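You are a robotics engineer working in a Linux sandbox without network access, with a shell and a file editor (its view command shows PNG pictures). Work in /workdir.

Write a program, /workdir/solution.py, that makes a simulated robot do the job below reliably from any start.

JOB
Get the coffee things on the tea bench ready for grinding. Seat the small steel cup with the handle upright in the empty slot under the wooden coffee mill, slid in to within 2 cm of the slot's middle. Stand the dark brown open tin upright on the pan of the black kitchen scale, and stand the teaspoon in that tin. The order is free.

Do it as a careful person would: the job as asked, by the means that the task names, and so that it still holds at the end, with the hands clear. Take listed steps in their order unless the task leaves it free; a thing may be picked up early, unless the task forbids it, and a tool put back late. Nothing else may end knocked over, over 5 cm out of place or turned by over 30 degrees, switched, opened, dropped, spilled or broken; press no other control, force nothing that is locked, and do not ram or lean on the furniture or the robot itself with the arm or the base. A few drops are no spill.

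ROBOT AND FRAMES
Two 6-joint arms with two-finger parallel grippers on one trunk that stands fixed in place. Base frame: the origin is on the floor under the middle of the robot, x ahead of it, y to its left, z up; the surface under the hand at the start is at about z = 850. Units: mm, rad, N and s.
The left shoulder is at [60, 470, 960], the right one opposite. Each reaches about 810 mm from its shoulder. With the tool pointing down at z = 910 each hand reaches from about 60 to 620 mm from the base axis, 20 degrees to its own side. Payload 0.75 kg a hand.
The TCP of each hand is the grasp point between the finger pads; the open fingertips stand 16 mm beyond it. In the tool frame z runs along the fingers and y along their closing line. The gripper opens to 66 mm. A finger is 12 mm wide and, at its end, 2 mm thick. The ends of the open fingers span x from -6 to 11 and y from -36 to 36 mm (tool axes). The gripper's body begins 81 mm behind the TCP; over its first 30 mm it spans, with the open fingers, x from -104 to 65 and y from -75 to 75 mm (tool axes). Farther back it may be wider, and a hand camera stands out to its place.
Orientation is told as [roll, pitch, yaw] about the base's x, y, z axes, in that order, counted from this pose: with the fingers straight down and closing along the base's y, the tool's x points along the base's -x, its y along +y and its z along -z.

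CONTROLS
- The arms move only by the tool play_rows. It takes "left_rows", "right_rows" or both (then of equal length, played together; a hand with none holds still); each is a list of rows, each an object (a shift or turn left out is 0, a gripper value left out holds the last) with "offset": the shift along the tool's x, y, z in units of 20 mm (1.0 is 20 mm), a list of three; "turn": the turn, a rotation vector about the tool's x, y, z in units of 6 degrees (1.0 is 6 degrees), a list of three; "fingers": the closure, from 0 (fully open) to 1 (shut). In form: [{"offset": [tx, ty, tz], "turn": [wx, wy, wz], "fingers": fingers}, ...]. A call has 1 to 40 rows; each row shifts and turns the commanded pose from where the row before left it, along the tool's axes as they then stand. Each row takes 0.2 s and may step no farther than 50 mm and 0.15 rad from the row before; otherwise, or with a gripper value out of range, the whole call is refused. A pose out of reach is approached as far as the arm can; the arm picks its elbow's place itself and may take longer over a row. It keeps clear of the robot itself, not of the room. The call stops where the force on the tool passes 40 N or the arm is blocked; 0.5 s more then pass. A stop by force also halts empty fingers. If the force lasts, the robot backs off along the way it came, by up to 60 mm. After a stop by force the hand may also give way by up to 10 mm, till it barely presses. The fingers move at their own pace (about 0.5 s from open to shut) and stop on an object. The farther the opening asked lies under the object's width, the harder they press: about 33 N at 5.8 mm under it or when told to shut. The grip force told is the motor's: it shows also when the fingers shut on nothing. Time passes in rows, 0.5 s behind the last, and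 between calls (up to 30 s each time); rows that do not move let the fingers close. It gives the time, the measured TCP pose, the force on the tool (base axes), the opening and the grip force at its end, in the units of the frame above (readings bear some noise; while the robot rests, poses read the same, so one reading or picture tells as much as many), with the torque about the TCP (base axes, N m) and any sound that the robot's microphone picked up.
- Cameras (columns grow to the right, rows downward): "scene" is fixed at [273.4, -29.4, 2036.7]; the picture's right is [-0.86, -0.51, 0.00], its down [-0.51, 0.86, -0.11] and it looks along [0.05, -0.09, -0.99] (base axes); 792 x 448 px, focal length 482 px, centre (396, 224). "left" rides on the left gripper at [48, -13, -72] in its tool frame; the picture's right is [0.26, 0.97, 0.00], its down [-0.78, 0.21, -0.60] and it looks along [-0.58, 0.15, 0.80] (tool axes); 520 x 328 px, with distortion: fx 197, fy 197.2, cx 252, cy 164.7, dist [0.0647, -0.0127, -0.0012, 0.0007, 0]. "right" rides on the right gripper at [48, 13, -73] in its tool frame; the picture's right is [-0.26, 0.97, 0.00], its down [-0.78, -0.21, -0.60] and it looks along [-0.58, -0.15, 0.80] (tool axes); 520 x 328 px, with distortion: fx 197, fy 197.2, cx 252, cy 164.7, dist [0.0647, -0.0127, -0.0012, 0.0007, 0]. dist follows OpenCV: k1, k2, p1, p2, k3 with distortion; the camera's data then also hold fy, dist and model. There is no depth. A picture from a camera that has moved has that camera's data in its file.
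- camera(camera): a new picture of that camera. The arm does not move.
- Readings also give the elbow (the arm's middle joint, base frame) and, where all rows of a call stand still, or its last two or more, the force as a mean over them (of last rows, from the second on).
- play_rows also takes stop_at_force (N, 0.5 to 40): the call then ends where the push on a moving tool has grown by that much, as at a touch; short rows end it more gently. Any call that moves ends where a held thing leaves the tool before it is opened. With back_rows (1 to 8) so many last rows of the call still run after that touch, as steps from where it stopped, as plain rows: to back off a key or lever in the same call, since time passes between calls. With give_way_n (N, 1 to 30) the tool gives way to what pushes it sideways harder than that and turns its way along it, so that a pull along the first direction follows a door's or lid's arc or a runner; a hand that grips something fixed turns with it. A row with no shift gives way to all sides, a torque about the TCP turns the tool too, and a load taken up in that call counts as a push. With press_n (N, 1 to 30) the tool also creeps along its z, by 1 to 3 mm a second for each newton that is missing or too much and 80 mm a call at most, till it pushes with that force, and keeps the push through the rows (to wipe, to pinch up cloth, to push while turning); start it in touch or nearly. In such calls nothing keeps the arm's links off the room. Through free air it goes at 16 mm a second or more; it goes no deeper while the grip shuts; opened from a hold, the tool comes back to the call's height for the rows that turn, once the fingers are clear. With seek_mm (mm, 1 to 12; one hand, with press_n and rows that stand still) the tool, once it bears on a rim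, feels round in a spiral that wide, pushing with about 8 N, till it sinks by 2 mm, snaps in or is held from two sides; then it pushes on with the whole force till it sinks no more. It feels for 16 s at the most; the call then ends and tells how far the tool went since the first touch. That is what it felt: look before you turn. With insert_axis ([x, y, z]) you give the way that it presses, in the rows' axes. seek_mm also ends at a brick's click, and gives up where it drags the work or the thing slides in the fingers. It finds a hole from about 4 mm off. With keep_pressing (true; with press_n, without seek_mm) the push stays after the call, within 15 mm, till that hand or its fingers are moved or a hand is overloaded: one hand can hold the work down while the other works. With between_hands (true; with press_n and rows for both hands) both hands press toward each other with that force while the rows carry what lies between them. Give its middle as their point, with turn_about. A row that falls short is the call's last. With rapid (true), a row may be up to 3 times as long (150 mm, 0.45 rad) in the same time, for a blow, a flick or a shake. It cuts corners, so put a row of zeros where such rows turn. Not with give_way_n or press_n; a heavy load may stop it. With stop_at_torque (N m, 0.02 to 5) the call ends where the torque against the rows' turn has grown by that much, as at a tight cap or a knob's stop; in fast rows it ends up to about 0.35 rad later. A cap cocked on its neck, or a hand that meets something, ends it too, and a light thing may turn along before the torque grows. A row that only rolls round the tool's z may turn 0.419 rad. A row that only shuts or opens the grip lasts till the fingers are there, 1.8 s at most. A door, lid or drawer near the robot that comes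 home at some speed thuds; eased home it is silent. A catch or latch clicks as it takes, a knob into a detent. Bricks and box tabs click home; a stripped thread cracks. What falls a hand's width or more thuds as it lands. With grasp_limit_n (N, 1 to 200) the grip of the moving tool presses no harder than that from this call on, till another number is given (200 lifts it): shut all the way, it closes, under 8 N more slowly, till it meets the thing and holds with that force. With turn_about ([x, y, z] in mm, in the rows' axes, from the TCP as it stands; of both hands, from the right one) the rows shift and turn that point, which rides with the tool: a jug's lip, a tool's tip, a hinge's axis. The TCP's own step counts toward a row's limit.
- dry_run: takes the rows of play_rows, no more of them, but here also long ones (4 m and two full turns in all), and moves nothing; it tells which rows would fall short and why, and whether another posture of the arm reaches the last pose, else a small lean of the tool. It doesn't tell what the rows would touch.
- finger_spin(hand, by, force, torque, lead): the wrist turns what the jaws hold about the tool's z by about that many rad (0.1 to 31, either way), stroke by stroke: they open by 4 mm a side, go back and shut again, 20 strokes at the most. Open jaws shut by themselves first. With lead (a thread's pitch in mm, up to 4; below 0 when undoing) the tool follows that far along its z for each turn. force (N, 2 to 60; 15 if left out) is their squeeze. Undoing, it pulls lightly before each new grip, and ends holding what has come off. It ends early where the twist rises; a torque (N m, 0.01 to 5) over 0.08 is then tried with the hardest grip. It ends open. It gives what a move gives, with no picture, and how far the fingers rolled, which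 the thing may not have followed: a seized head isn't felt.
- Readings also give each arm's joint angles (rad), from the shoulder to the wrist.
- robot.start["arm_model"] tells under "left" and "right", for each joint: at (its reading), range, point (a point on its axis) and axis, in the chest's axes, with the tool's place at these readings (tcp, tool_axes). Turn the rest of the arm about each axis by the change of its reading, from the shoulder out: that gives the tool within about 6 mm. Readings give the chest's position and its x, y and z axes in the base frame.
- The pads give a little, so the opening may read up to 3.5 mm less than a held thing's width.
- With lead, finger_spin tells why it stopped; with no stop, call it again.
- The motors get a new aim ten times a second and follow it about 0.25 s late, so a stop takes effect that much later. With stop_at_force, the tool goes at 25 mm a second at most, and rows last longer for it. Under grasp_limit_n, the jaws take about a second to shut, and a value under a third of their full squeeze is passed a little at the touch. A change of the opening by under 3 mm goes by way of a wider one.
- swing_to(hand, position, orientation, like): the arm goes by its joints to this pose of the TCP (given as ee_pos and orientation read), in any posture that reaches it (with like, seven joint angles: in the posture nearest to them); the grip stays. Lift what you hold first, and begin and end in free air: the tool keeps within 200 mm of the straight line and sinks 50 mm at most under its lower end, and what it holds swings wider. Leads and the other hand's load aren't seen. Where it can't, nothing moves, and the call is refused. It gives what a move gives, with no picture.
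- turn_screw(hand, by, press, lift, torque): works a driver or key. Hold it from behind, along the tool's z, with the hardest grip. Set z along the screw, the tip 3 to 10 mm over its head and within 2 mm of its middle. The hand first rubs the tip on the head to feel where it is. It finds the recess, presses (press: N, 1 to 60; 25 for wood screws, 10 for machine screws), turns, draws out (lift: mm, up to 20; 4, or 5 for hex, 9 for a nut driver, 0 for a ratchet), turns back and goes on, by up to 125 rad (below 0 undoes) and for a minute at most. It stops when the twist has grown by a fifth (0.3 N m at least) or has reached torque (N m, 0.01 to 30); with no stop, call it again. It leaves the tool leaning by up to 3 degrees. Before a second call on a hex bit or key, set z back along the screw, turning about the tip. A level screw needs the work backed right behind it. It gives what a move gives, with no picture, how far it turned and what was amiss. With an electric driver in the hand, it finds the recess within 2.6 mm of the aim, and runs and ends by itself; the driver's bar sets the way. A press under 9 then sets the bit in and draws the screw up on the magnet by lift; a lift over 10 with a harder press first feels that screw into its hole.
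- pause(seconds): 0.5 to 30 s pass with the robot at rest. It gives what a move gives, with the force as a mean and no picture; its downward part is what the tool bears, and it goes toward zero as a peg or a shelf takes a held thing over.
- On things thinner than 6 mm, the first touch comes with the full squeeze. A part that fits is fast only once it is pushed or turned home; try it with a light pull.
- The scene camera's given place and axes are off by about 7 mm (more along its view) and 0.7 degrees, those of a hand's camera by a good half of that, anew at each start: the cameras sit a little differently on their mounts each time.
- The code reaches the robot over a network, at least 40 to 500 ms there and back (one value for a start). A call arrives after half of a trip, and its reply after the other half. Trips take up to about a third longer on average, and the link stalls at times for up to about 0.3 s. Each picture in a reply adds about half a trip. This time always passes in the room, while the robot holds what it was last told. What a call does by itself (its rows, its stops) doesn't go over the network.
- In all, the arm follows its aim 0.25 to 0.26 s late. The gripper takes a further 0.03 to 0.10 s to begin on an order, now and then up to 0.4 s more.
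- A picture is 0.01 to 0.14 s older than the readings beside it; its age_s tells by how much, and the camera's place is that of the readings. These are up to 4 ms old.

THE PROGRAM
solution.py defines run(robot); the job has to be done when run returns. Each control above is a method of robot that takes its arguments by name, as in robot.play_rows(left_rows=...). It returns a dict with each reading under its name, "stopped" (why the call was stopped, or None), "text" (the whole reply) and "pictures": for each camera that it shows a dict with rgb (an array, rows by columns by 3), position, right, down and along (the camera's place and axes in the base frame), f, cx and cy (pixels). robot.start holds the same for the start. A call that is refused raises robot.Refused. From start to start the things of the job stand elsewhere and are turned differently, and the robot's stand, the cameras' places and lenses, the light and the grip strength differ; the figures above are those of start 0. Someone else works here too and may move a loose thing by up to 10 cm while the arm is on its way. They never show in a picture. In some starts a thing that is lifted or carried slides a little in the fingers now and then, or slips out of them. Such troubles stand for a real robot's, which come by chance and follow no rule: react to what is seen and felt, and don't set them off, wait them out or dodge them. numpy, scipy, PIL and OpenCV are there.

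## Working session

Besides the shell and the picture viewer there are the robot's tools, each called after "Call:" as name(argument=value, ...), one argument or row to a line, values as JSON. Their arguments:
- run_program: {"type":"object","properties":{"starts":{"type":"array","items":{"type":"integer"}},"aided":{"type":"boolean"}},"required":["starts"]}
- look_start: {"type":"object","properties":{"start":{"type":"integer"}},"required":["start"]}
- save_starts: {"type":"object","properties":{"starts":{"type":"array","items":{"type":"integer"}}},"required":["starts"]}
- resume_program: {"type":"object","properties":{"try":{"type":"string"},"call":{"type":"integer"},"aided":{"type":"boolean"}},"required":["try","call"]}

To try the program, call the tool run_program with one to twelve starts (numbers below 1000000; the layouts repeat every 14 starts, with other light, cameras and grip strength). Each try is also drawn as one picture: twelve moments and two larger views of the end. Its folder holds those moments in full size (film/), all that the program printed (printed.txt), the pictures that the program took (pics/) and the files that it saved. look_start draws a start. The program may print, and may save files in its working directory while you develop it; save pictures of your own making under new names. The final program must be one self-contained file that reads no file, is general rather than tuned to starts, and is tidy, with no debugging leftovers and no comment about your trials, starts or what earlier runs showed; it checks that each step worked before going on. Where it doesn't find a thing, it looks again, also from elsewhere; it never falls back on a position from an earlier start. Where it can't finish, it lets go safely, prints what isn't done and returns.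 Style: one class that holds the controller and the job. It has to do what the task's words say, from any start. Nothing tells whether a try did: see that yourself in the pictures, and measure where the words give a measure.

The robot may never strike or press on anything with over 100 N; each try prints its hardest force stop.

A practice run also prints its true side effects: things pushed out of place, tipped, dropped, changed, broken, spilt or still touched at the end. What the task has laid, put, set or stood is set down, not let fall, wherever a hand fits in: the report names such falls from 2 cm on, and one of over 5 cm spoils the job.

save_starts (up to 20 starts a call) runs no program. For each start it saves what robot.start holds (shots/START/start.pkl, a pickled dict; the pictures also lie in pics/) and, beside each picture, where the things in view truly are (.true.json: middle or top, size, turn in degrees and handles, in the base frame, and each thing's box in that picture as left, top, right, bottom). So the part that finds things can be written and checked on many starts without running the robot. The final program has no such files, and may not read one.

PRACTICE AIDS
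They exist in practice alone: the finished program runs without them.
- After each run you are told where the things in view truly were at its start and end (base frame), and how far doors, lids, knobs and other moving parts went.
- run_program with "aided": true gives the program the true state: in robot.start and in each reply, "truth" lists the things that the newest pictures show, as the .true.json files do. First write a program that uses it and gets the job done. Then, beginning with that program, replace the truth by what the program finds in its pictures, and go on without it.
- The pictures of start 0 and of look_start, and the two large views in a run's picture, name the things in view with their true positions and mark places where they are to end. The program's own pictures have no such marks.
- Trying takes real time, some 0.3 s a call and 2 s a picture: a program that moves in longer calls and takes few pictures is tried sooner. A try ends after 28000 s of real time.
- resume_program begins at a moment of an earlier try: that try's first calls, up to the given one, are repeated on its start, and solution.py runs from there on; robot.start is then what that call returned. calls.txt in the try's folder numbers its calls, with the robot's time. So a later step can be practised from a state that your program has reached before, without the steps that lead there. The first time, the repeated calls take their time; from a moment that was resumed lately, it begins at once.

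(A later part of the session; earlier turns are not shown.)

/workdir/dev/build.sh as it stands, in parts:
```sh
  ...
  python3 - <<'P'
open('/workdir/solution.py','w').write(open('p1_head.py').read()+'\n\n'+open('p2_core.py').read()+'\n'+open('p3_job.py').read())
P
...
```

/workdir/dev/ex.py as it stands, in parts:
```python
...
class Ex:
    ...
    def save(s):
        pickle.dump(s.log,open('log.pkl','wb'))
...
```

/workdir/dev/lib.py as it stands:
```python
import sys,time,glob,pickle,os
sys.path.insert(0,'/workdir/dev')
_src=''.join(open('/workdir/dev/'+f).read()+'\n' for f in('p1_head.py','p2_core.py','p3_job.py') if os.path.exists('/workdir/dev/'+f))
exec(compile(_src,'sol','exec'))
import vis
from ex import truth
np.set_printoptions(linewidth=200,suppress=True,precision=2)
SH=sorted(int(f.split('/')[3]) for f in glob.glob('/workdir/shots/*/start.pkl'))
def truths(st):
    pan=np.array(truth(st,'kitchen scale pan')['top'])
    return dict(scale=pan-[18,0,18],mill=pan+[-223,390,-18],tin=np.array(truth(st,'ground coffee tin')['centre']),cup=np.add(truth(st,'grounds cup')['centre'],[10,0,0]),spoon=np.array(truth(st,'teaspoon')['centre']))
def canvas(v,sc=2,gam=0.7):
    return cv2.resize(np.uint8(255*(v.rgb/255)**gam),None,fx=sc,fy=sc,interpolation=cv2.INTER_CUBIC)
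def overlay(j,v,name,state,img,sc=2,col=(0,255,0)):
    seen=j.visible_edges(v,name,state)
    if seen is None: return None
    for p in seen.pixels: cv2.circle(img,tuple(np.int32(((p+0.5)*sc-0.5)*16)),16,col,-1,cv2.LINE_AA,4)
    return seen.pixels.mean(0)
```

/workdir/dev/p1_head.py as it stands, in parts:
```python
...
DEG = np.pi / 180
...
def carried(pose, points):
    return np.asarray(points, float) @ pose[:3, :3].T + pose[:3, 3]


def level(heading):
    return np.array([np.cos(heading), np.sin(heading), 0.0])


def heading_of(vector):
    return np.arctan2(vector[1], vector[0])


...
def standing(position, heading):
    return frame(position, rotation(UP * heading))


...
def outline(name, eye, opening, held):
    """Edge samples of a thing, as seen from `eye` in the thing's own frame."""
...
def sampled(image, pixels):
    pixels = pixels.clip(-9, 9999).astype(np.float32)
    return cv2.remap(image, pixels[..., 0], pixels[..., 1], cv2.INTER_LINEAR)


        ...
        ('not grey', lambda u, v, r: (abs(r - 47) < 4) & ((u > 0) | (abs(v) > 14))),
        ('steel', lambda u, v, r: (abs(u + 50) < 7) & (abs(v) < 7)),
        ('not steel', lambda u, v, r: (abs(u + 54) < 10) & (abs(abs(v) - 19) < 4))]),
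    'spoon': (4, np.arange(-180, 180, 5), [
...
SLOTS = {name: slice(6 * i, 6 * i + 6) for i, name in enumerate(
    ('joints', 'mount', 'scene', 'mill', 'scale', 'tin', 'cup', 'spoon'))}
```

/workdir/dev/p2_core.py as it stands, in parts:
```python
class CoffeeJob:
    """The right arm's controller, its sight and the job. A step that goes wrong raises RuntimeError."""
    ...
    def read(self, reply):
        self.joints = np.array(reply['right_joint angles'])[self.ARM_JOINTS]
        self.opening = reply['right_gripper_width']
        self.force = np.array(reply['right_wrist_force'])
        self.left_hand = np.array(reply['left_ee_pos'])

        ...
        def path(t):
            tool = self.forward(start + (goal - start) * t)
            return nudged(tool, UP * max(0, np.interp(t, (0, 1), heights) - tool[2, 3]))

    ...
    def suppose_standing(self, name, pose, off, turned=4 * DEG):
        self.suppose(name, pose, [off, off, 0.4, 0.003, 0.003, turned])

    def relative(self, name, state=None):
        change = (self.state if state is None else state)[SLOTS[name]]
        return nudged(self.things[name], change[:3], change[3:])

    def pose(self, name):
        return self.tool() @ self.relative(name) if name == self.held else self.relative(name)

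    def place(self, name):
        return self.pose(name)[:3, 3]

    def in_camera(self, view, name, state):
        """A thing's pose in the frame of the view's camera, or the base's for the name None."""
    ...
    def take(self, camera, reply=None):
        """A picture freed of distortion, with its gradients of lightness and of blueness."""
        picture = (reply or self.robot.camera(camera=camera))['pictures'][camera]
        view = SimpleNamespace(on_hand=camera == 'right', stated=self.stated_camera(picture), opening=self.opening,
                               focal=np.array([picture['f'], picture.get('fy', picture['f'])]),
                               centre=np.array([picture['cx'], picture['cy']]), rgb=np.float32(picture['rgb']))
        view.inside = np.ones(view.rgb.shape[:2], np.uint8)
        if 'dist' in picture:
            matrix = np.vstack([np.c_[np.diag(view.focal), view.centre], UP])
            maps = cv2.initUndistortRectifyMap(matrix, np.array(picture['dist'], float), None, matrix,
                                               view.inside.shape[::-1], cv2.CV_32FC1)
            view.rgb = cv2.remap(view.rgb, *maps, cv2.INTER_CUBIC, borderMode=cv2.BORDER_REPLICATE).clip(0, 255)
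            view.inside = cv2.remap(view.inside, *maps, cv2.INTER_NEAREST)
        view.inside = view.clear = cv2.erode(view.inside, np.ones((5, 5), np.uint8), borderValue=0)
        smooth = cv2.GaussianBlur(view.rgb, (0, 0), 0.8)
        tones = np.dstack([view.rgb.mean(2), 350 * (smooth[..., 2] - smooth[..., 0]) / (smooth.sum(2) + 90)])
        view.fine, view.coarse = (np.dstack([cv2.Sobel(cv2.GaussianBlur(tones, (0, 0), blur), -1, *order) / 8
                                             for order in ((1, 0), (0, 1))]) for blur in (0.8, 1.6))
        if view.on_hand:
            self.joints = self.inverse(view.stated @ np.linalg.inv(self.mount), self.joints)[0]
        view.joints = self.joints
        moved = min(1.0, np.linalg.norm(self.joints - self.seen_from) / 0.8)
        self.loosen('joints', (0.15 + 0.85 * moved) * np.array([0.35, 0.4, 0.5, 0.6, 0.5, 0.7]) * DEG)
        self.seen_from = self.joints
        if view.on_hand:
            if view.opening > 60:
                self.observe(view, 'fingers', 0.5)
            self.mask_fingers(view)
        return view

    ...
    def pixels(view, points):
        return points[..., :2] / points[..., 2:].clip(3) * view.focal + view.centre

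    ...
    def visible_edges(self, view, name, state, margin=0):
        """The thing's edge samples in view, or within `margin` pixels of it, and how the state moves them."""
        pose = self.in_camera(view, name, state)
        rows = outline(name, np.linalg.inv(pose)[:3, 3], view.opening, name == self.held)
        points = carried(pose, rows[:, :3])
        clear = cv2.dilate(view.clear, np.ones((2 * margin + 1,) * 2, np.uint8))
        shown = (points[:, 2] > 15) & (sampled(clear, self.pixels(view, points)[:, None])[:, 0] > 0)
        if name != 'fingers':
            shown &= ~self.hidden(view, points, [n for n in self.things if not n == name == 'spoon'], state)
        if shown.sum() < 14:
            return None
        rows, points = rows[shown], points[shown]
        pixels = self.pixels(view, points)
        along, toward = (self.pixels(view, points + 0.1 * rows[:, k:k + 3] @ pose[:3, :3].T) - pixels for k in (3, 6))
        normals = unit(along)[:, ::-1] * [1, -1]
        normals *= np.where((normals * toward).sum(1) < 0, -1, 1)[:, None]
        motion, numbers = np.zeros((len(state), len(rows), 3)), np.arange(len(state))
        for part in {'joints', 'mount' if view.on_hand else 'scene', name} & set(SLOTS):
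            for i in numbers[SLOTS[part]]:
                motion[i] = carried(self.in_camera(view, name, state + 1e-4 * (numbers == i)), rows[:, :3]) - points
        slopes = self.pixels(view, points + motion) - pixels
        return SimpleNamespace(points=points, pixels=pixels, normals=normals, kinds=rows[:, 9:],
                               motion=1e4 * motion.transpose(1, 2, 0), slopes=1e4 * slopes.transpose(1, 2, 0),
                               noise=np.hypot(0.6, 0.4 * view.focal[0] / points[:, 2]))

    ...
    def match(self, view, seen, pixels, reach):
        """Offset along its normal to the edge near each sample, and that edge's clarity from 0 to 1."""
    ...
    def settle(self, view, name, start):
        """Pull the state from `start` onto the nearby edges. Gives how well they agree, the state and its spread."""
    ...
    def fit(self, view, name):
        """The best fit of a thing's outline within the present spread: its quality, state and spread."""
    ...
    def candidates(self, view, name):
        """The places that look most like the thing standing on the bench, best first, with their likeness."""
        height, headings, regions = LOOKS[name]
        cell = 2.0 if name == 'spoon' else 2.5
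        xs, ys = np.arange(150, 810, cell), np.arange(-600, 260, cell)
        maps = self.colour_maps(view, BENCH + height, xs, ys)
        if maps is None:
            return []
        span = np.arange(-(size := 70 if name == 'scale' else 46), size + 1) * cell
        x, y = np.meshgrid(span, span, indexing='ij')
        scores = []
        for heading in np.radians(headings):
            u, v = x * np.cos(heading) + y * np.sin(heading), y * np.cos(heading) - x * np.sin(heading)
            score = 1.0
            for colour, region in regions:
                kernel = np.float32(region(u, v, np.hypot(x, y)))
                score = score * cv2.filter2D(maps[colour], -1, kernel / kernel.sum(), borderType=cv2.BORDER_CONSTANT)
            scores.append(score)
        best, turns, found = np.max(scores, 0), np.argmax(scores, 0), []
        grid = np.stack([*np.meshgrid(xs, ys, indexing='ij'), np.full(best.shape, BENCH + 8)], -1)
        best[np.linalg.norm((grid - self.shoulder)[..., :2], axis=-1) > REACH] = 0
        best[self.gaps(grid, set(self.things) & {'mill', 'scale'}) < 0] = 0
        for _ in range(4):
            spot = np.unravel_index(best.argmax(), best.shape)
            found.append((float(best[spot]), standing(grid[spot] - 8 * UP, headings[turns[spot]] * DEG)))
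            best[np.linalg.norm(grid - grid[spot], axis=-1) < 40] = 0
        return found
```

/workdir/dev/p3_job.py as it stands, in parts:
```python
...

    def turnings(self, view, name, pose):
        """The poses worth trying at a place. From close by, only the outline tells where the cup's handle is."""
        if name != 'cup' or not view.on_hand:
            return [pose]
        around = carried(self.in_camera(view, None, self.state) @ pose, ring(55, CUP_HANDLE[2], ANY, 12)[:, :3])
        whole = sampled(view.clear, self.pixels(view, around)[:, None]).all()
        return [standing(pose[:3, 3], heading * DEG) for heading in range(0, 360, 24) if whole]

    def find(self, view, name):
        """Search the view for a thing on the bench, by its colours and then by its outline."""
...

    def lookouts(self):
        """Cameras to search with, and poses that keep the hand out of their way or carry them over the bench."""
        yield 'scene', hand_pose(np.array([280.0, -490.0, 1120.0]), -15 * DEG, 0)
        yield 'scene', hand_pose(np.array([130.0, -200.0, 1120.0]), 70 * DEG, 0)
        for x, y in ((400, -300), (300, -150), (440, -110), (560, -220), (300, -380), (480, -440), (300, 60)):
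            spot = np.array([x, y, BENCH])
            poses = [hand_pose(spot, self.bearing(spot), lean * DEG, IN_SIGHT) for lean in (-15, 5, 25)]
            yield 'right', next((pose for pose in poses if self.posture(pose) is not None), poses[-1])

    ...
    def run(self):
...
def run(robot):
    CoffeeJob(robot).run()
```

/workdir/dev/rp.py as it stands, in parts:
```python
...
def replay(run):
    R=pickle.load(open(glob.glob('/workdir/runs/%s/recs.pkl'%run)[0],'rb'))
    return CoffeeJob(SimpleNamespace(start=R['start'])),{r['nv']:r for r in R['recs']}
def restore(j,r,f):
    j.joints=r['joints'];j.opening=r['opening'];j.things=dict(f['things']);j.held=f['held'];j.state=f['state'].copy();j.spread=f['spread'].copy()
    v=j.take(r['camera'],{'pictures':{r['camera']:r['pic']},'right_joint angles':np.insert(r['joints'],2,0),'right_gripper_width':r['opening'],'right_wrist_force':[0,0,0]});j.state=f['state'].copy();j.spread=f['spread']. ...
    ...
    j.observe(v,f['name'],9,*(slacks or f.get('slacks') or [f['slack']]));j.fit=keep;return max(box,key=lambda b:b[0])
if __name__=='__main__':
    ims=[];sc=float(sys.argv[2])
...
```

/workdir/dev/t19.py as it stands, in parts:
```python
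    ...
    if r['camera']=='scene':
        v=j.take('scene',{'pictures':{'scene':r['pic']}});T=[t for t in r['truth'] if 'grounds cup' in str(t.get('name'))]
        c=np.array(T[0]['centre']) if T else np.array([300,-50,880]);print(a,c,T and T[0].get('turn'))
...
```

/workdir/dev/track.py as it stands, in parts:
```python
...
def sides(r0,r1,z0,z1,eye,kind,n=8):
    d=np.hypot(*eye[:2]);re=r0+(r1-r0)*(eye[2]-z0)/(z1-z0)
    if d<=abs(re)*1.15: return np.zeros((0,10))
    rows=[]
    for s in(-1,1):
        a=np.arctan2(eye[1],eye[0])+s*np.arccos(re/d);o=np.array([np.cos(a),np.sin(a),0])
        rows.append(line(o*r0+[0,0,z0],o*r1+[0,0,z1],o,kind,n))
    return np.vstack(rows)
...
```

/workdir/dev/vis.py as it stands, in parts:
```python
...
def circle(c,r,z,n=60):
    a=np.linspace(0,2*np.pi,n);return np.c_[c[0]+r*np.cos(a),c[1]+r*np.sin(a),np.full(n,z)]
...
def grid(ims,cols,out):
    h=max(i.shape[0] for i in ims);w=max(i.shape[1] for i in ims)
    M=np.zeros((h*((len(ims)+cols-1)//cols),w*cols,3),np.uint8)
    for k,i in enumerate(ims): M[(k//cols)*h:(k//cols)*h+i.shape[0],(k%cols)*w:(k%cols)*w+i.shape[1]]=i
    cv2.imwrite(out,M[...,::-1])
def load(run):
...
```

View /tmp/a.png

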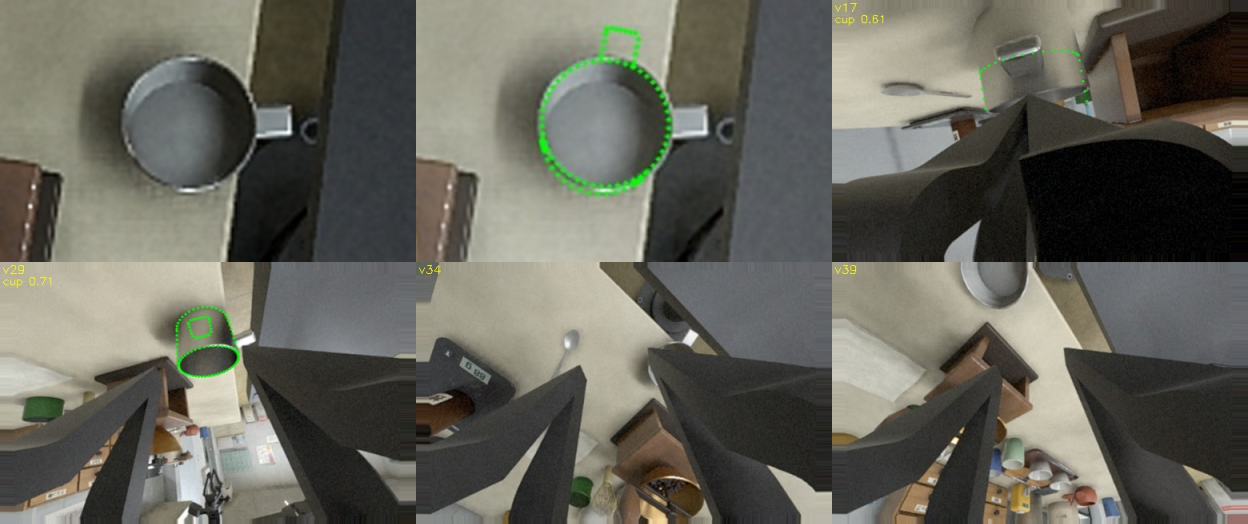

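```bash
cd /workdir/dev; cp p1_head.py p2_core.py p3_job.py old/; python3 - <<'E'
p=open('p2_core.py').read()
p=p.replace("return SimpleNamespace(points=points, pixels=pixels, normals=normals, kinds=rows[:, 9:],",
"return SimpleNamespace(own=rows[:, :3], points=points, pixels=pixels, normals=normals, kinds=rows[:, 9:],")
open('p2_core.py','w').write(p)
E
cat > t20.py <<'E'
from rp import *
from multiprocessing import Pool
cv2.setNumThreads(1)
def shows(j,v,state):
    seen=j.visible_edges(v,'cup',state)
    if seen is None: return 0,0,0
    off,cl=j.match(v,seen,seen.pixels,2.5)
    ag=np.minimum(1,1.3*cl)*np.exp(-0.5*off**2/(0.6+seen.noise**2));h=np.hypot(*seen.own.T[:2])>41
    ag2=cl*np.exp(-0.5*off**2/(0.6+seen.noise**2))
    y=seen.own[:,1];end=seen.own[:,0]<-58.5
    parts=[h&end,h&~end&(y>0),h&~end&(y<0)]
    g=np.prod([ag2[p].sum()/(p.sum()+.5)+.05 for p in parts])**(1/3)
    return ag[h].sum()/(h.sum()+3),g,h.sum()
def sweep(j,v,true):
    T=np.arange(0,360,4);h0=np.degrees(heading_of(j.pose('cup')[:3,0]));R=[]
    for t in T:
        s=j.state.copy();s[SLOTS['cup']][5]+=t*DEG;R.append(shows(j,v,s))
    R=np.array(R);d=abs((T+h0-true+180)%360-180)
    return [x for k in(0,1) for x in (R[d<12,k].max(),R[d>25,k].max())]
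def shot(s):
    st=vis.shot(s);j=CoffeeJob(SimpleNamespace(start=st));v=j.take('scene',st)
    for n in('scale','mill','cup'): j.find(v,n)
    return [s,0]+sweep(j,v,0)
def rec(run):
    j,R=replay(run);out=[]
    for nv,r in R.items():
        T=[t for t in r['truth'] or [] if t.get('name')=='grounds cup']
        for f in r.get('finds',[]):
            if f['name']=='cup' and r['camera']=='scene' and T:
                v=restore(j,r,f);j.find(v,'cup')
                tr=[x for k,x in T[0].items() if 'turn' in k][0]+90
                if 'cup' in j.things and np.linalg.norm(j.place('cup')[:2]-T[0]['centre'][:2])<50: out.append([int(run.split('start')[1]),nv]+sweep(j,v,tr))
    return out
if __name__=='__main__':
  with Pool(2) as p:
    A=np.array(sum(p.map(rec,[os.path.basename(d) for d in glob.glob('/workdir/runs/025*')+glob.glob('/workdir/runs/013*')]),[])+p.map(shot,SH[::2]))
  np.save('/tmp/A.npy',A)
  for k in(2,4):
    m=A[:,k]-A[:,k+1];print('margin',np.percentile(m,[0,5,10,25,50]),'true',np.percentile(A[:,k],[0,10,50]),'false',np.percentile(A[:,k+1],[50,90,100]));print(A[np.argsort(m)[:6]])
  print(A[A[:,0]==38])
E
python3 - <<'E'
import pickle
R=pickle.load(open('/workdir/runs/025_start38/recs.pkl','rb'))
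print([t for t in R['recs'][25]['truth'] if 'cup' in str(t)][:1])
E
export OMP_NUM_THREADS=1 OPENBLAS_NUM_THREADS=1; time python3 t20.py
```

```text
[{'name': 'grounds cup', 'centre': [254.0, -42.0, 878.0], 'size': [80.0, 100.0, 55.0], 'yaw': -78.0, 'tilt': 0, 'foot_top_z': [850.0, 905.0], 'handles': [[215.0, -51.0, 890.0]]}]multiprocessing.pool.RemoteTraceback: 
"""
Traceback (most recent call last):
  File "/workdir/dev/t20.py", line 31, in rec
    tr=[x for k,x in T[0].items() if 'turn' in k][0]+90
       ~~~~~~~~~~~~~~~~~~~~~~~~~~~~~~~~~~~~~~~~~~^^^
IndexError: list index out of range
"""

The above exception was the direct cause of the following exception:

Traceback (most recent call last):
  File "/workdir/dev/t20.py", line 36, in <module>
    A=np.array(sum(p.map(rec,[os.path.basename(d) for d in glob.glob('/workdir/runs/025*')+glob.glob('/workdir/runs/013*')]),[])+p.map(shot,SH[::2]))
                   ~~~~~^^^^^^^^^^^^^^^^^^^^^^^^^^^^^^^^^^^^^^^^^^^^^^^^^^^^^^^^^^^^^^^^^^^^^^^^^^^^^^^^^^^^^^^^^^^^^^^^^^^^
IndexError: list index out of range

real	0m8.945s
user	0m14.052s
sys	0m1.412s
```

```bash
cd /workdir/dev; sed -i "s/tr=\[x for k,x in T\[0\].items() if 'turn' in k\]\[0\]+90/tr=T[0]['yaw']+90/" t20.py; export OMP_NUM_THREADS=1 OPENBLAS_NUM_THREADS=1; time python3 t20.py
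```

```text
margin [-0.07 -0.04 -0.    0.04  0.13] true [0.45 0.59 0.69] false [0.55 0.67 0.7 ]
[[  2.     2.     0.61   0.68   0.62   0.64]
 [125.     0.     0.61   0.67   0.64   0.6 ]
 [  6.     2.     0.62   0.66   0.68   0.61]
 [  2.     0.     0.61   0.65   0.61   0.62]
 [145.     0.     0.45   0.48   0.42   0.47]
 [109.     0.     0.54   0.55   0.55   0.54]]
margin [-0.04 -0.    0.04  0.11  0.19] true [0.42 0.56 0.72] false [0.5  0.61 0.64]
[[145.     0.     0.45   0.48   0.42   0.47]
 [139.     0.     0.59   0.54   0.49   0.54]
 [  2.     2.     0.61   0.68   0.62   0.64]
 [  2.     0.     0.61   0.65   0.61   0.62]
 [109.     0.     0.54   0.55   0.55   0.54]
 [103.     0.     0.65   0.64   0.58   0.55]]
[[38.    2.    0.62  0.49  0.58  0.45]
 [38.   18.    0.66  0.53  0.69  0.44]
 [38.   26.    0.57  0.42  0.66  0.42]
 [38.   40.    0.53  0.43  0.6   0.42]
 [38.   68.    0.59  0.45  0.68  0.42]
 [38.   81.    0.5   0.43  0.56  0.45]]
real	1m57.314s
user	3m8.409s
sys	0m7.398s
```

```bash
cd /workdir/dev; cat > t21.py <<'E'
# cache fitted cup views
from rp import *
from multiprocessing import Pool
cv2.setNumThreads(1)
def pack(tag,j,v,true):
    c=j.pixels(v,j.in_camera(v,'cup',j.state)[:3,3])
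    return dict(tag=tag,true=true-np.degrees(heading_of(j.pose('cup')[:3,0])),pose=j.in_camera(v,'cup',j.state),rgb=np.uint8(v.rgb),clear=v.clear,focal=v.focal,centre=v.centre,hand=v.on_hand,
      others={n:j.in_camera(v,n,j.state) for n in j.things})
def shot(s):
    st=vis.shot(s);j=CoffeeJob(SimpleNamespace(start=st));v=j.take('scene',st)
    for n in('scale','mill','cup'): j.find(v,n)
    return [pack('s%d'%s,j,v,0)]
def rec(run):
    j,R=replay(run);out=[]
    for nv,r in R.items():
        T=[t for t in r['truth'] or [] if t.get('name')=='grounds cup']
        if not T or T[0]['centre'][2]>885: continue
        for f in r.get('finds',[]):
            if f['name']=='cup':
                v=restore(j,r,f);j.find(v,'cup')
                if 'cup' in j.things and np.linalg.norm(j.place('cup')[:2]-T[0]['centre'][:2])<50: out.append(pack(run[1:3]+run[9:]+':%d'%nv,j,v,T[0]['yaw']+90))
    return out
with Pool(2) as p:
    A=sum(p.map(rec,[os.path.basename(d) for g in('025','023','013','016') for d in glob.glob('/workdir/runs/%s*'%g) if os.path.exists(d+'/recs.pkl')],1)+p.map(shot,SH),[])
pickle.dump(A,open('/tmp/cups.pkl','wb'));print(len(A),sum(a['hand'] for a in A))
E
cat > t22.py <<'E'
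from lib import *
A=pickle.load(open('/tmp/cups.pkl','rb'));T=np.arange(0,360,3)
def patch(us,vs): return np.array([[u,v,43.] for u in us for v in vs])
H=patch((-46,-50,-54),(-5,0,5));L=patch((-46,-50,-54),(15,17,19));Rr=L*[1,-1,1];B=patch((-65,-67,-69),(-5,0,5))
res={}
for a in A:
    v=SimpleNamespace(focal=a['focal'],centre=a['centre']);rgb=np.float32(a['rgb']);sm=cv2.GaussianBlur(rgb,(0,0),.8)
    tones=np.dstack([100*np.log(rgb.mean(2)+20),350*(sm[...,2]-sm[...,0])/(sm.sum(2)+90)])
    P=np.array([carried(a['pose']@standing([0,0,0],t*DEG),np.vstack([H,L,Rr,B])) for t in T])
    val=sampled(tones,CoffeeJob.pixels(v,P)).reshape(len(T),4,9,2).mean(2)
    d=val[:,:1]-val[:,1:];M={}
    for w in(1,2,3):
        D=np.hypot(d[...,0],w*d[...,1]);M['min%d'%w]=D.min(1);M['geo%d'%w]=np.prod(D,1)**(1/3)
    D=np.maximum(d[...,0],2*d[...,1]).clip(0);M['paler']=D.min(1)
    for w in (2,4):
      D=np.maximum(np.maximum(d[...,0],-.3*d[...,0]),w*d[...,1]).clip(0);M['paler%d'%w]=D.min(1);M['palergeo%d'%w]=np.prod(D,1)**(1/3)
    e=abs((T-a['true']+180)%360-180)
    for k,m in M.items(): res.setdefault(k,[]).append((m[e>25].max()/(m[e<10].max()+1e-3),e[m.argmax()],a['tag']+'H'*a['hand']))
for k,r in res.items():
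    r.sort(reverse=True);print(k,np.percentile([x[0] for x in r],[50,90]),'err90',np.percentile([x[1] for x in r],95).round(),' '.join('%s %.2f'%(x[2],x[0]) for x in r[:6]))
E
export OMP_NUM_THREADS=1 OPENBLAS_NUM_THREADS=1; time python3 t21.py; python3 t22.py
```

```text
multiprocessing.pool.RemoteTraceback: 
"""
Traceback (most recent call last):
  File "/workdir/dev/t21.py", line 12, in shot
    return [pack('s%d'%s,j,v,0)]
            ~~~~^^^^^^^^^^^^^^^
  File "/workdir/dev/t21.py", line 6, in pack
    c=j.pixels(v,j.in_camera(v,'cup',j.state)[:3,3])
                 ~~~~~~~~~~~^^^^^^^^^^^^^^^^^
  File "sol", line 505, in in_camera
  File "sol", line 487, in relative
KeyError: 'cup'
"""

The above exception was the direct cause of the following exception:

Traceback (most recent call last):
  File "/workdir/dev/t21.py", line 24, in <module>
    A=sum(p.map(rec,[os.path.basename(d) for g in('025','023','013','016') for d in glob.glob('/workdir/runs/%s*'%g) if os.path.exists(d+'/recs.pkl')],1)+p.map(shot,SH),[])
                                                                                                                                                          ~~~~~^^^^^^^^^
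KeyError: 'cup'

real	3m23.373s
user	6m0.517s
sys	0m18.162s
Traceback (most recent call last):
  File "/workdir/dev/t22.py", line 2, in <module>
    A=pickle.load(open('/tmp/cups.pkl','rb'));T=np.arange(0,360,3)
                  ~~~~^^^^^^^^^^^^^^^^^^^^^^
FileNotFoundError: [Errno 2] No such file or directory: '/tmp/cups.pkl'
```

```bash
cd /workdir/dev; python3 - <<'E'
p=open('t21.py').read()
p=p.replace("    return [pack('s%d'%s,j,v,0)]","    if 'cup' not in j.things:\n        print('no cup',s,[(round(c[0],2),c[1][:2,3]) for c in j.candidates(v,'cup')],truths(st)['cup']);return []\n    return [pack('s%d'%s,j,v,0)]")
open('t21.py','w').write(p)
E
export OMP_NUM_THREADS=1 OPENBLAS_NUM_THREADS=1; python3 t21.py && python3 t22.py
```

```text
no cup 134 [(0.48, array([ 410., -480.])), (0.34, array([ 255., -540.])), (0.34, array([ 277.5, -435. ])), (0.31, array([512.5, -60. ]))] [516. -81. 878.]
120 3
min1 [0.79 1.35] err90 174.0 237:16H 5.05 2538:60 5.00 237:27H 3.01 s108 2.09 s1 1.97 s111 1.95
geo1 [0.99 1.42] err90 176.0 2538:60 3.15 237:27H 3.03 s108 2.20 237:16H 2.16 s126 2.09 s111 1.62
min2 [0.7  1.19] err90 153.0 2538:60 4.06 237:16H 2.74 237:27H 2.07 s152 1.94 s140 1.90 s151 1.64
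geo2 [0.92 1.31] err90 167.0 2538:60 3.12 237:27H 2.32 s140 1.85 s152 1.76 237:16H 1.67 1621:2 1.67
min3 [0.58 1.43] err90 130.0 2538:60 4.00 s152 2.11 s140 2.08 s138 1.97 237:16H 1.84 s151 1.83
geo3 [0.8  1.58] err90 133.0 2538:60 3.23 s140 2.24 s152 2.09 1621:2 1.99 s138 1.96 s112 1.94
paler [0.19 0.53] err90 4.0 2538:60 31937.11 132:2 1.13 s2 1.06 s105 1.01 237:27H 0.96 s112 0.85
paler2 [0.42 0.67] err90 5.0 2538:60 3.18 237:16H 1.25 132:2 1.13 s2 1.06 s105 1.01 237:27H 0.96
palergeo2 [0.59 1.16] err90 133.0 2538:60 3.87 237:27H 2.17 237:16H 2.14 s101 1.56 s105 1.52 s156 1.51
paler4 [0.25 0.48] err90 4.0 2538:60 6.36 132:2 1.13 s2 1.06 237:27H 0.96 s105 0.95 s156 0.76
palergeo4 [0.36 0.78] err90 5.0 2538:60 6.15 237:27H 1.23 s105 1.20 237:16H 1.07 s0 1.01 132:2 0.96
```

```bash
cd /workdir/dev; cat > t23.py <<'E'
from lib import *
A=pickle.load(open('/tmp/cups.pkl','rb'));T=np.arange(0,360,3)
def patch(us,vs): return np.array([[u,v,43.] for u in us for v in vs])
H=patch((-46,-50,-54),(-5,0,5));L=patch((-46,-50,-54),(15,17,19));Rr=L*[1,-1,1];B=patch((-65,-67,-69),(-5,0,5))
res=[];ims={}
for a in A:
    v=SimpleNamespace(focal=a['focal'],centre=a['centre']);rgb=np.float32(a['rgb']);sm=cv2.GaussianBlur(rgb,(0,0),.8)
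    tones=np.dstack([rgb.mean(2),350*(sm[...,2]-sm[...,0])/(sm.sum(2)+90)])
    P=np.array([carried(a['pose']@standing([0,0,0],t*DEG),np.vstack([H,L,Rr,B])) for t in T]);px=CoffeeJob.pixels(v,P)
    val=sampled(tones,px).reshape(len(T),4,9,2).mean(2);d=val[:,:1]-val[:,1:]
    m=np.maximum(d[...,0],3*d[...,1]).min(1).clip(0)
    e=abs((T-a['true']+180)%360-180);tag=a['tag']+'H'*a['hand']
    res.append((m[e<10].max(),m[e>25].max(),m[np.minimum(T,360-T)<10].max(),tag))
    c=CoffeeJob.pixels(v,carried(a['pose'],[0,0,43]));r=75*a['focal'][0]/a['pose'][2,3]
    M=np.array([[90/r,0,90-90/r*c[0]],[0,90/r,90-90/r*c[1]]]);im=cv2.warpAffine(a['rgb'],M,(180,180),flags=cv2.INTER_CUBIC)
    for k,col in((m.argmax(),(255,0,0)),(0,(0,255,0))): cv2.circle(im,tuple(np.int32(M@[*px[k,4],1])),2+2*(k==0),col,1)
    cv2.putText(im,tag,(2,12),0,.4,(255,255,0));ims[tag]=im
print('true',np.percentile([r[0] for r in res],[0,5,10,50]),'false',np.percentile([r[1] for r in res],[50,90,95,100]))
o=sorted(res,key=lambda r:-r[1]/(r[0]+.1))[:7]+sorted(res)[:7]
for r in o: print('%.1f %.1f %.1f %s'%r,end=' | ')
print([r for r in res if r[3].startswith('2538')])
vis.grid([ims[r[3]] for r in o],7,'/tmp/a.png')
E
python3 t23.py | sed 's/np.float32//g'
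```

```text
true [ 0.   21.23 27.22 33.86] false [ 6.15 19.72 23.34 47.91]
0.0 47.9 47.9 2538:60 | 20.5 23.1 20.5 132:2 | 21.2 22.4 21.2 s2 | 25.5 24.5 25.5 237:27H | 38.2 36.2 38.2 s105 | 31.2 24.5 31.2 s156 | 36.3 27.7 36.3 s146 | 0.0 47.9 47.9 2538:60 | 20.5 23.1 20.5 132:2 | 20.5 4.3 20.5 s132 | 20.7 1.7 20.7 2536:2 | 20.9 4.6 20.9 s140 | 21.0 2.3 21.0 138:2 | 21.2 22.4 21.2 s2 | [((44.459923), (3.506258), (44.459923), '2538:2'), ((46.10201), (2.0114508), (46.10201), '2538:18'), ((106.48932), (23.977337), (0.6785116), '2538:26'), ((106.96137), (17.236588), (0.7787905), '2538:40'), ((0.0), (47.905663), (47.905663), '2538:60'), ((104.81227), (23.184374), (1.6848307), '2538:68'), ((104.15317), (19.550827), (0.0), '2538:81')]
```

View /tmp/a.png

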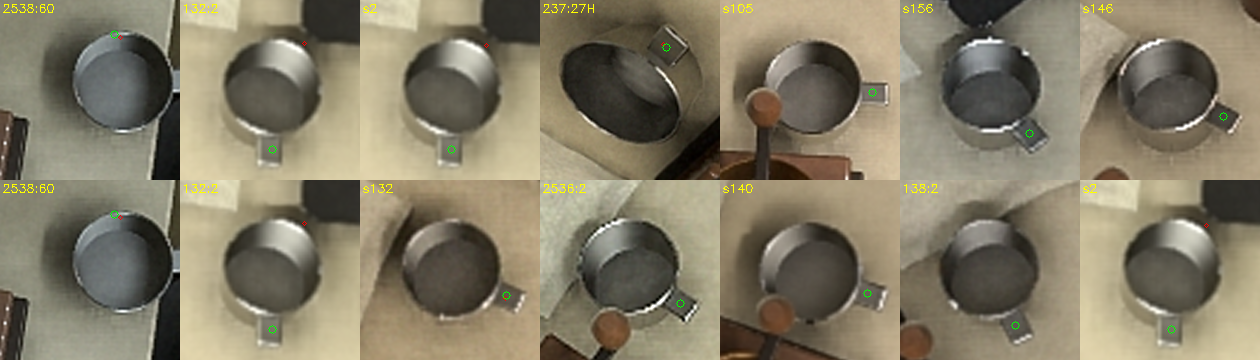

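```bash
cd /workdir/dev; python3 - <<'E'
p=open('p2_core.py').read()
p=p.replace("return SimpleNamespace(own=rows[:, :3], points=points,","return SimpleNamespace(points=points,")
p=p.replace("""        tones = np.dstack([view.rgb.mean(2), 350 * (smooth[..., 2] - smooth[..., 0]) / (smooth.sum(2) + 90)])
        view.fine, view.coarse = (np.dstack([cv2.Sobel(cv2.GaussianBlur(tones, (0, 0), blur), -1, *order) / 8
""","""        view.tones = np.dstack([view.rgb.mean(2), 350 * (smooth[..., 2] - smooth[..., 0]) / (smooth.sum(2) + 90)])
        view.fine, view.coarse = (np.dstack([cv2.Sobel(cv2.GaussianBlur(view.tones, (0, 0), blur), -1, *order) / 8
""")
p=p.replace("""        for _ in range(4):
            spot = np.unravel_index""","""        for _ in range(6):
            spot = np.unravel_index""")
open('p2_core.py','w').write(p)
p=open('p1_head.py').read()
p=p.replace("""        ('steel', lambda u, v, r: (abs(u + 50) < 7) & (abs(v) < 7)),
        ('not steel', lambda u, v, r: (abs(u + 54) < 10) & (abs(abs(v) - 19) < 4))]),""","""        ('steel', lambda u, v, r: (abs(u + 50) < 7) & (abs(v) < 7))]),""")
open('p1_head.py','w').write(p)
p=open('p3_job.py').read()
old=p[p.index("    def turnings(self"):p.index("    def lookouts(self")]
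new='''    def turned_to_handle(self, view, state):
        """The cup's pose turned to where its handle shows, paler than its three sides and bluer than the bench."""
        patches = [[u + du, v + dv, 43] for u, v in ((-50, 0), (-50, -18), (-50, 18), (-68, 0))
                   for du in (-3, 0, 3) for dv in (-3, 0, 3)]
        turns, pose = np.radians(np.arange(0, 360, 3)), self.in_camera(view, 'cup', state)
        pixels = self.pixels(view, np.array([carried(pose @ standing(0, turn), patches) for turn in turns]))
        tones = sampled(view.tones, pixels).reshape(len(turns), 4, -1, 2).mean(2) * [1, 3]
        paler = (tones[:, :1] - tones[:, 1:]).max(2).min(1)
        bluer = tones[:, 0, 1] - np.percentile(tones[:, 0, 1], 40)
        marks = np.minimum(paler, bluer) * sampled(view.clear, pixels).all(1)
        return self.relative('cup', state) @ standing(0, turns[marks.argmax()]) if marks.max() > 12 else None

    def find(self, view, name):
        """Search the view for a thing on the bench, by its colours and then by its outline."""
        fits, faint = [], name == 'spoon'
        for likeness, pose in self.candidates(view, name):
            if likeness < (0.03 if faint else 0.15):
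                break
            self.suppose_standing(name, pose, *((9, 9 * DEG) if view.on_hand else (4, 4 * DEG)))
            quality, state, _ = self.fit(view, name)
            if name == 'cup':
                quality, pose = 0.0, self.turned_to_handle(view, state)
                if pose is not None:
                    self.suppose_standing(name, pose, 4)
                    quality, state, _ = self.fit(view, name)
            del self.things[name]
            merit = likeness * quality ** 2
            if quality > 0.62 if view.on_hand else quality > 0.4 and merit > (0.007 if faint else 0.1):
                fits.append((merit, pose, state))
        if fits:
            _, pose, state = max(fits, key=lambda fit: fit[0])
            self.suppose_standing(name, pose, 60, 9 * DEG)
            _, self.state, self.spread = self.settle(view, name, state)

'''
p=p.replace(old,new)
open('p3_job.py','w').write(p)
E
cat > t24.py <<'E'
# whole cup search on shots and recorded views
from rp import *
from multiprocessing import Pool
cv2.setNumThreads(1)
def test(tag,j,v,pos,hd):
    log=[];oc=j.candidates;of=j.fit;oh=j.turned_to_handle;C=[];F=[]
    j.candidates=lambda *a:(C.extend(oc(*a)),C)[1];j.fit=lambda *a:(F.append(of(*a)),F[-1])[1]
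    def h(*a):
        r=oh(*a);log.append(None if r is None else len(F));return r
    j.turned_to_handle=h;j.find(v,'cup');del j.candidates,j.fit,j.turned_to_handle
    M=sorted([c[0]*F[k][0]**2 for c,k in zip(C,log) if k is not None]+[0,0])[::-1]
    if 'cup' not in j.things: return tag,v.on_hand,-1,0,M[0],M[1]
    return tag,v.on_hand,np.linalg.norm(j.place('cup')[:2]-pos[:2]),abs((np.degrees(heading_of(j.pose('cup')[:3,0]))-hd+180)%360-180),M[0],M[1]
def shot(s):
    st=vis.shot(s);j=CoffeeJob(SimpleNamespace(start=st));v=j.take('scene',st);T=truths(st)
    for n in('scale','mill','tin'): j.find(v,n)
    return [test('s%d'%s,j,v,T['cup']+j.place('mill')-T['mill'],0)]
def rec(run):
    j,R=replay(run);out=[];T=None
    for nv,r in R.items():
        T=[t for t in r['truth'] or [] if t.get('name')=='grounds cup'] or T
        for f in r.get('finds',[]):
            if f['name']=='cup' and T and T[0]['centre'][2]<885:
                v=restore(j,r,f);hd=T[0]['yaw']+90;pos=np.array(T[0]['centre'])+10*level(hd*DEG)
                out.append(test(run[1:3]+'_'+run[9:]+':%d'%nv,j,v,pos,hd))
    return out
with Pool(2) as p:
    A=sum(p.map(rec,[os.path.basename(d) for g in('025','023','022','013','016') for d in glob.glob('/workdir/runs/%s*'%g) if os.path.exists(d+'/recs.pkl')],1)+p.map(shot,SH,1),[])
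pickle.dump(A,open('/tmp/A.pkl','wb'))
for hand in(False,True):
    B=[a for a in A if a[1]==hand];G=[a for a in B if 0<=a[2]<50 and a[3]<10]
    print('hand' if hand else 'scene',len(B),'good',len(G),'merit',np.percentile([a[4] for a in G],[0,10,50]),'second/first',np.percentile([a[5]/a[4] for a in G],[50,90,100]),'hd',max(a[3] for a in G))
    print(' wrong',['%s %.0f %.0f %.2f'%(a[0],*a[2:5]) for a in B if a not in G and a[2]>=0]);print(' none',[a[0] for a in B if a[2]<0][:50])
E
export OMP_NUM_THREADS=1 OPENBLAS_NUM_THREADS=1; time python3 t24.py
```

```text
scene 120 good 115 merit [0.14 0.18 0.31] second/first [0.25 0.54 0.84] hd 4.9041727076325685
 wrong ['13_2:2 32 156 0.26', 's2 4 156 0.26', 's25 375 2 0.11', 's134 1 140 0.16', 's137 4 162 0.20']
 none []
hand 66 good 3 merit [0.3  0.31 0.33] second/first [0.48 0.49 0.49] hd 1.8660288507272753
 wrong ['23_7:23 6 145 0.19', '23_7:24 25 114 0.11', '23_7:27 3 172 0.20']
 none ['25_38:33', '25_38:34', '25_38:35', '25_38:36', '25_38:37', '25_38:38', '25_38:39', '25_38:61', '25_38:62', '25_38:63', '25_38:64', '25_38:65', '25_38:66', '25_38:67', '25_38:74', '25_38:75', '25_38:76', '25_38:77', '25_38:78', '25_38:79', '25_38:80', '23_7:4', '23_7:15', '23_7:21', '23_7:25', '23_7:26', '23_4:4', '23_4:15', '22_4:4', '22_4:7', '22_4:18', '22_4:19', '22_4:20', '22_4:21', '22_4:22', '22_4:25', '22_4:26', '22_4:27', '22_4:28', '22_4:29', '22_4:32', '22_4:33', '22_4:34', '22_4:35', '22_4:36', '22_4:38', '22_4:39', '22_4:45', '22_4:46', '22_4:63']
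real	5m11.275s
user	9m38.836s
sys	0m32.603s
```

```bash
cd /workdir/dev; cp old/p1_head.py p1_head.py; python3 - <<'E'
p=open('p3_job.py').read()
old=p[p.index("    def turned_to_handle(self"):p.index("    def find(self")]
new='''    def handle_marks(self, view, state, turns):
        """For each turn of the cup, how much paler its handle's place is than what lies on its three sides."""
        patches = [[u + du, v + dv, 43] for u, v in ((-50, 0), (-50, -18), (-50, 18), (-68, 0))
                   for du in (-3, 0, 3) for dv in (-3, 0, 3)]
        pose = self.in_camera(view, 'cup', state)
        pixels = self.pixels(view, np.array([carried(pose @ standing(0, turn), patches) for turn in turns]))
        tones = sampled(view.tones, pixels).reshape(len(turns), 4, -1, 2).mean(2) * [1, 3]
        return (tones[:, :1] - tones[:, 1:]).max(2).min(1) * sampled(view.clear, pixels).all(1)

    def try_place(self, view, name, pose):
        """Fit a thing's outline about a pose. The round cup is turned till its handle shows where it should."""
        turns = np.radians(np.arange(-180, 180, 3))
        for _ in range(3):
            self.suppose_standing(name, pose, 9 if view.on_hand else 5, 5 * DEG)
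            quality, state, _ = self.fit(view, name)
            if name != 'cup':
                return quality, pose, state
            marks = self.handle_marks(view, state, turns)
            if marks[abs(turns) < 7 * DEG].max() > max(12, 0.6 * marks.max()):
                return quality, pose, state
            if marks.max() < 12:
                break
            pose = self.relative(name, state) @ standing(0, turns[marks.argmax()])
        return 0.0, pose, state

'''
p=p.replace(old,new)
old=p[p.index("            self.suppose_standing(name, pose, *((9"):p.index("            del self.things[name]\n            merit")]
p=p.replace(old,"            quality, pose, state = self.try_place(view, name, pose)\n")
open('p3_job.py','w').write(p)
p=open('t24.py').read()
a=p.index("    log=[];oc");b=p.index("    if 'cup' not in j.things")
p=p[:a]+'''    oc=j.candidates;ot=j.try_place;C=[];F=[]
    j.candidates=lambda *a:(C.extend(oc(*a)),C)[1];j.try_place=lambda *a:(F.append(ot(*a)),F[-1])[1]
    j.find(v,'cup');del j.candidates,j.try_place
    M=sorted([c[0]*f[0]**2 for c,f in zip(C,F)]+[0,0])[::-1]
'''+p[b:]
open('t24.py','w').write(p)
E
export OMP_NUM_THREADS=1 OPENBLAS_NUM_THREADS=1; time python3 t24.py | cut -c1-500
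```

```text
scene 120 good 118 merit [0.12 0.18 0.3 ] second/first [0.21 0.43 0.67] hd 5.117306871834188
 wrong ['s134 1 36 0.14']
 none ['25_38:59']
hand 66 good 5 merit [0.19 0.21 0.3 ] second/first [0.27 0.31 0.31] hd 1.808202527530284
 wrong ['23_7:24 7 118 0.12']
 none ['25_38:33', '25_38:34', '25_38:35', '25_38:36', '25_38:37', '25_38:38', '25_38:39', '25_38:61', '25_38:62', '25_38:63', '25_38:64', '25_38:65', '25_38:66', '25_38:67', '25_38:74', '25_38:75', '25_38:76', '25_38:77', '25_38:78', '25_38:79', '25_38:80', '23_7:4', '23_7:15', '23_7:21', '23_7:25', '23_7:26', '23_4:4', '23_4:15', '22_4:4', '22_4:7', '22_4:18', '22_4:19', '22_4:20', '22_4:21', '22_4:22', '22_4:25', '22_4:26', '22_4:27', '22_4:28', '22_4:29', '22_4:32', '22_4:33', '22_4:34', '22
real	5m15.994s
user	9m34.769s
sys	0m28.131s
```

```bash
cd /workdir/dev; cat > t25.py <<'E'
from rp import *
ims=[]
def show(j,v,c):
    j.find(v,'cup');img=canvas(v,4,1)
    if 'cup' in j.things: overlay(j,v,'cup',j.state,img,4)
    p=(4*j.pixels(v,carried(j.in_camera(v,None,j.state),c))).astype(int);r=300 if v.on_hand else 170
    im=np.pad(img,((r,r),(r,r),(0,0)))[p[1]:p[1]+2*r,p[0]:p[0]+2*r];ims.append(cv2.resize(im,(340,340),interpolation=cv2.INTER_AREA))
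st=vis.shot(134);j=CoffeeJob(SimpleNamespace(start=st));v=j.take('scene',st)
for n in('scale','mill','tin'): j.find(v,n)
show(j,v,truths(st)['cup'])
for run,nv,c in(('025_start38',59,[264,-42,880]),('023_start7',24,[428,-63,880])):
    j,R=replay(run);r=R[nv];v=restore(j,r,[f for f in r['finds'] if f['name']=='cup'][0]);show(j,v,c)
vis.grid(ims,3,'/tmp/a.png')
E
python3 t25.py
```

```text
(no output)
```

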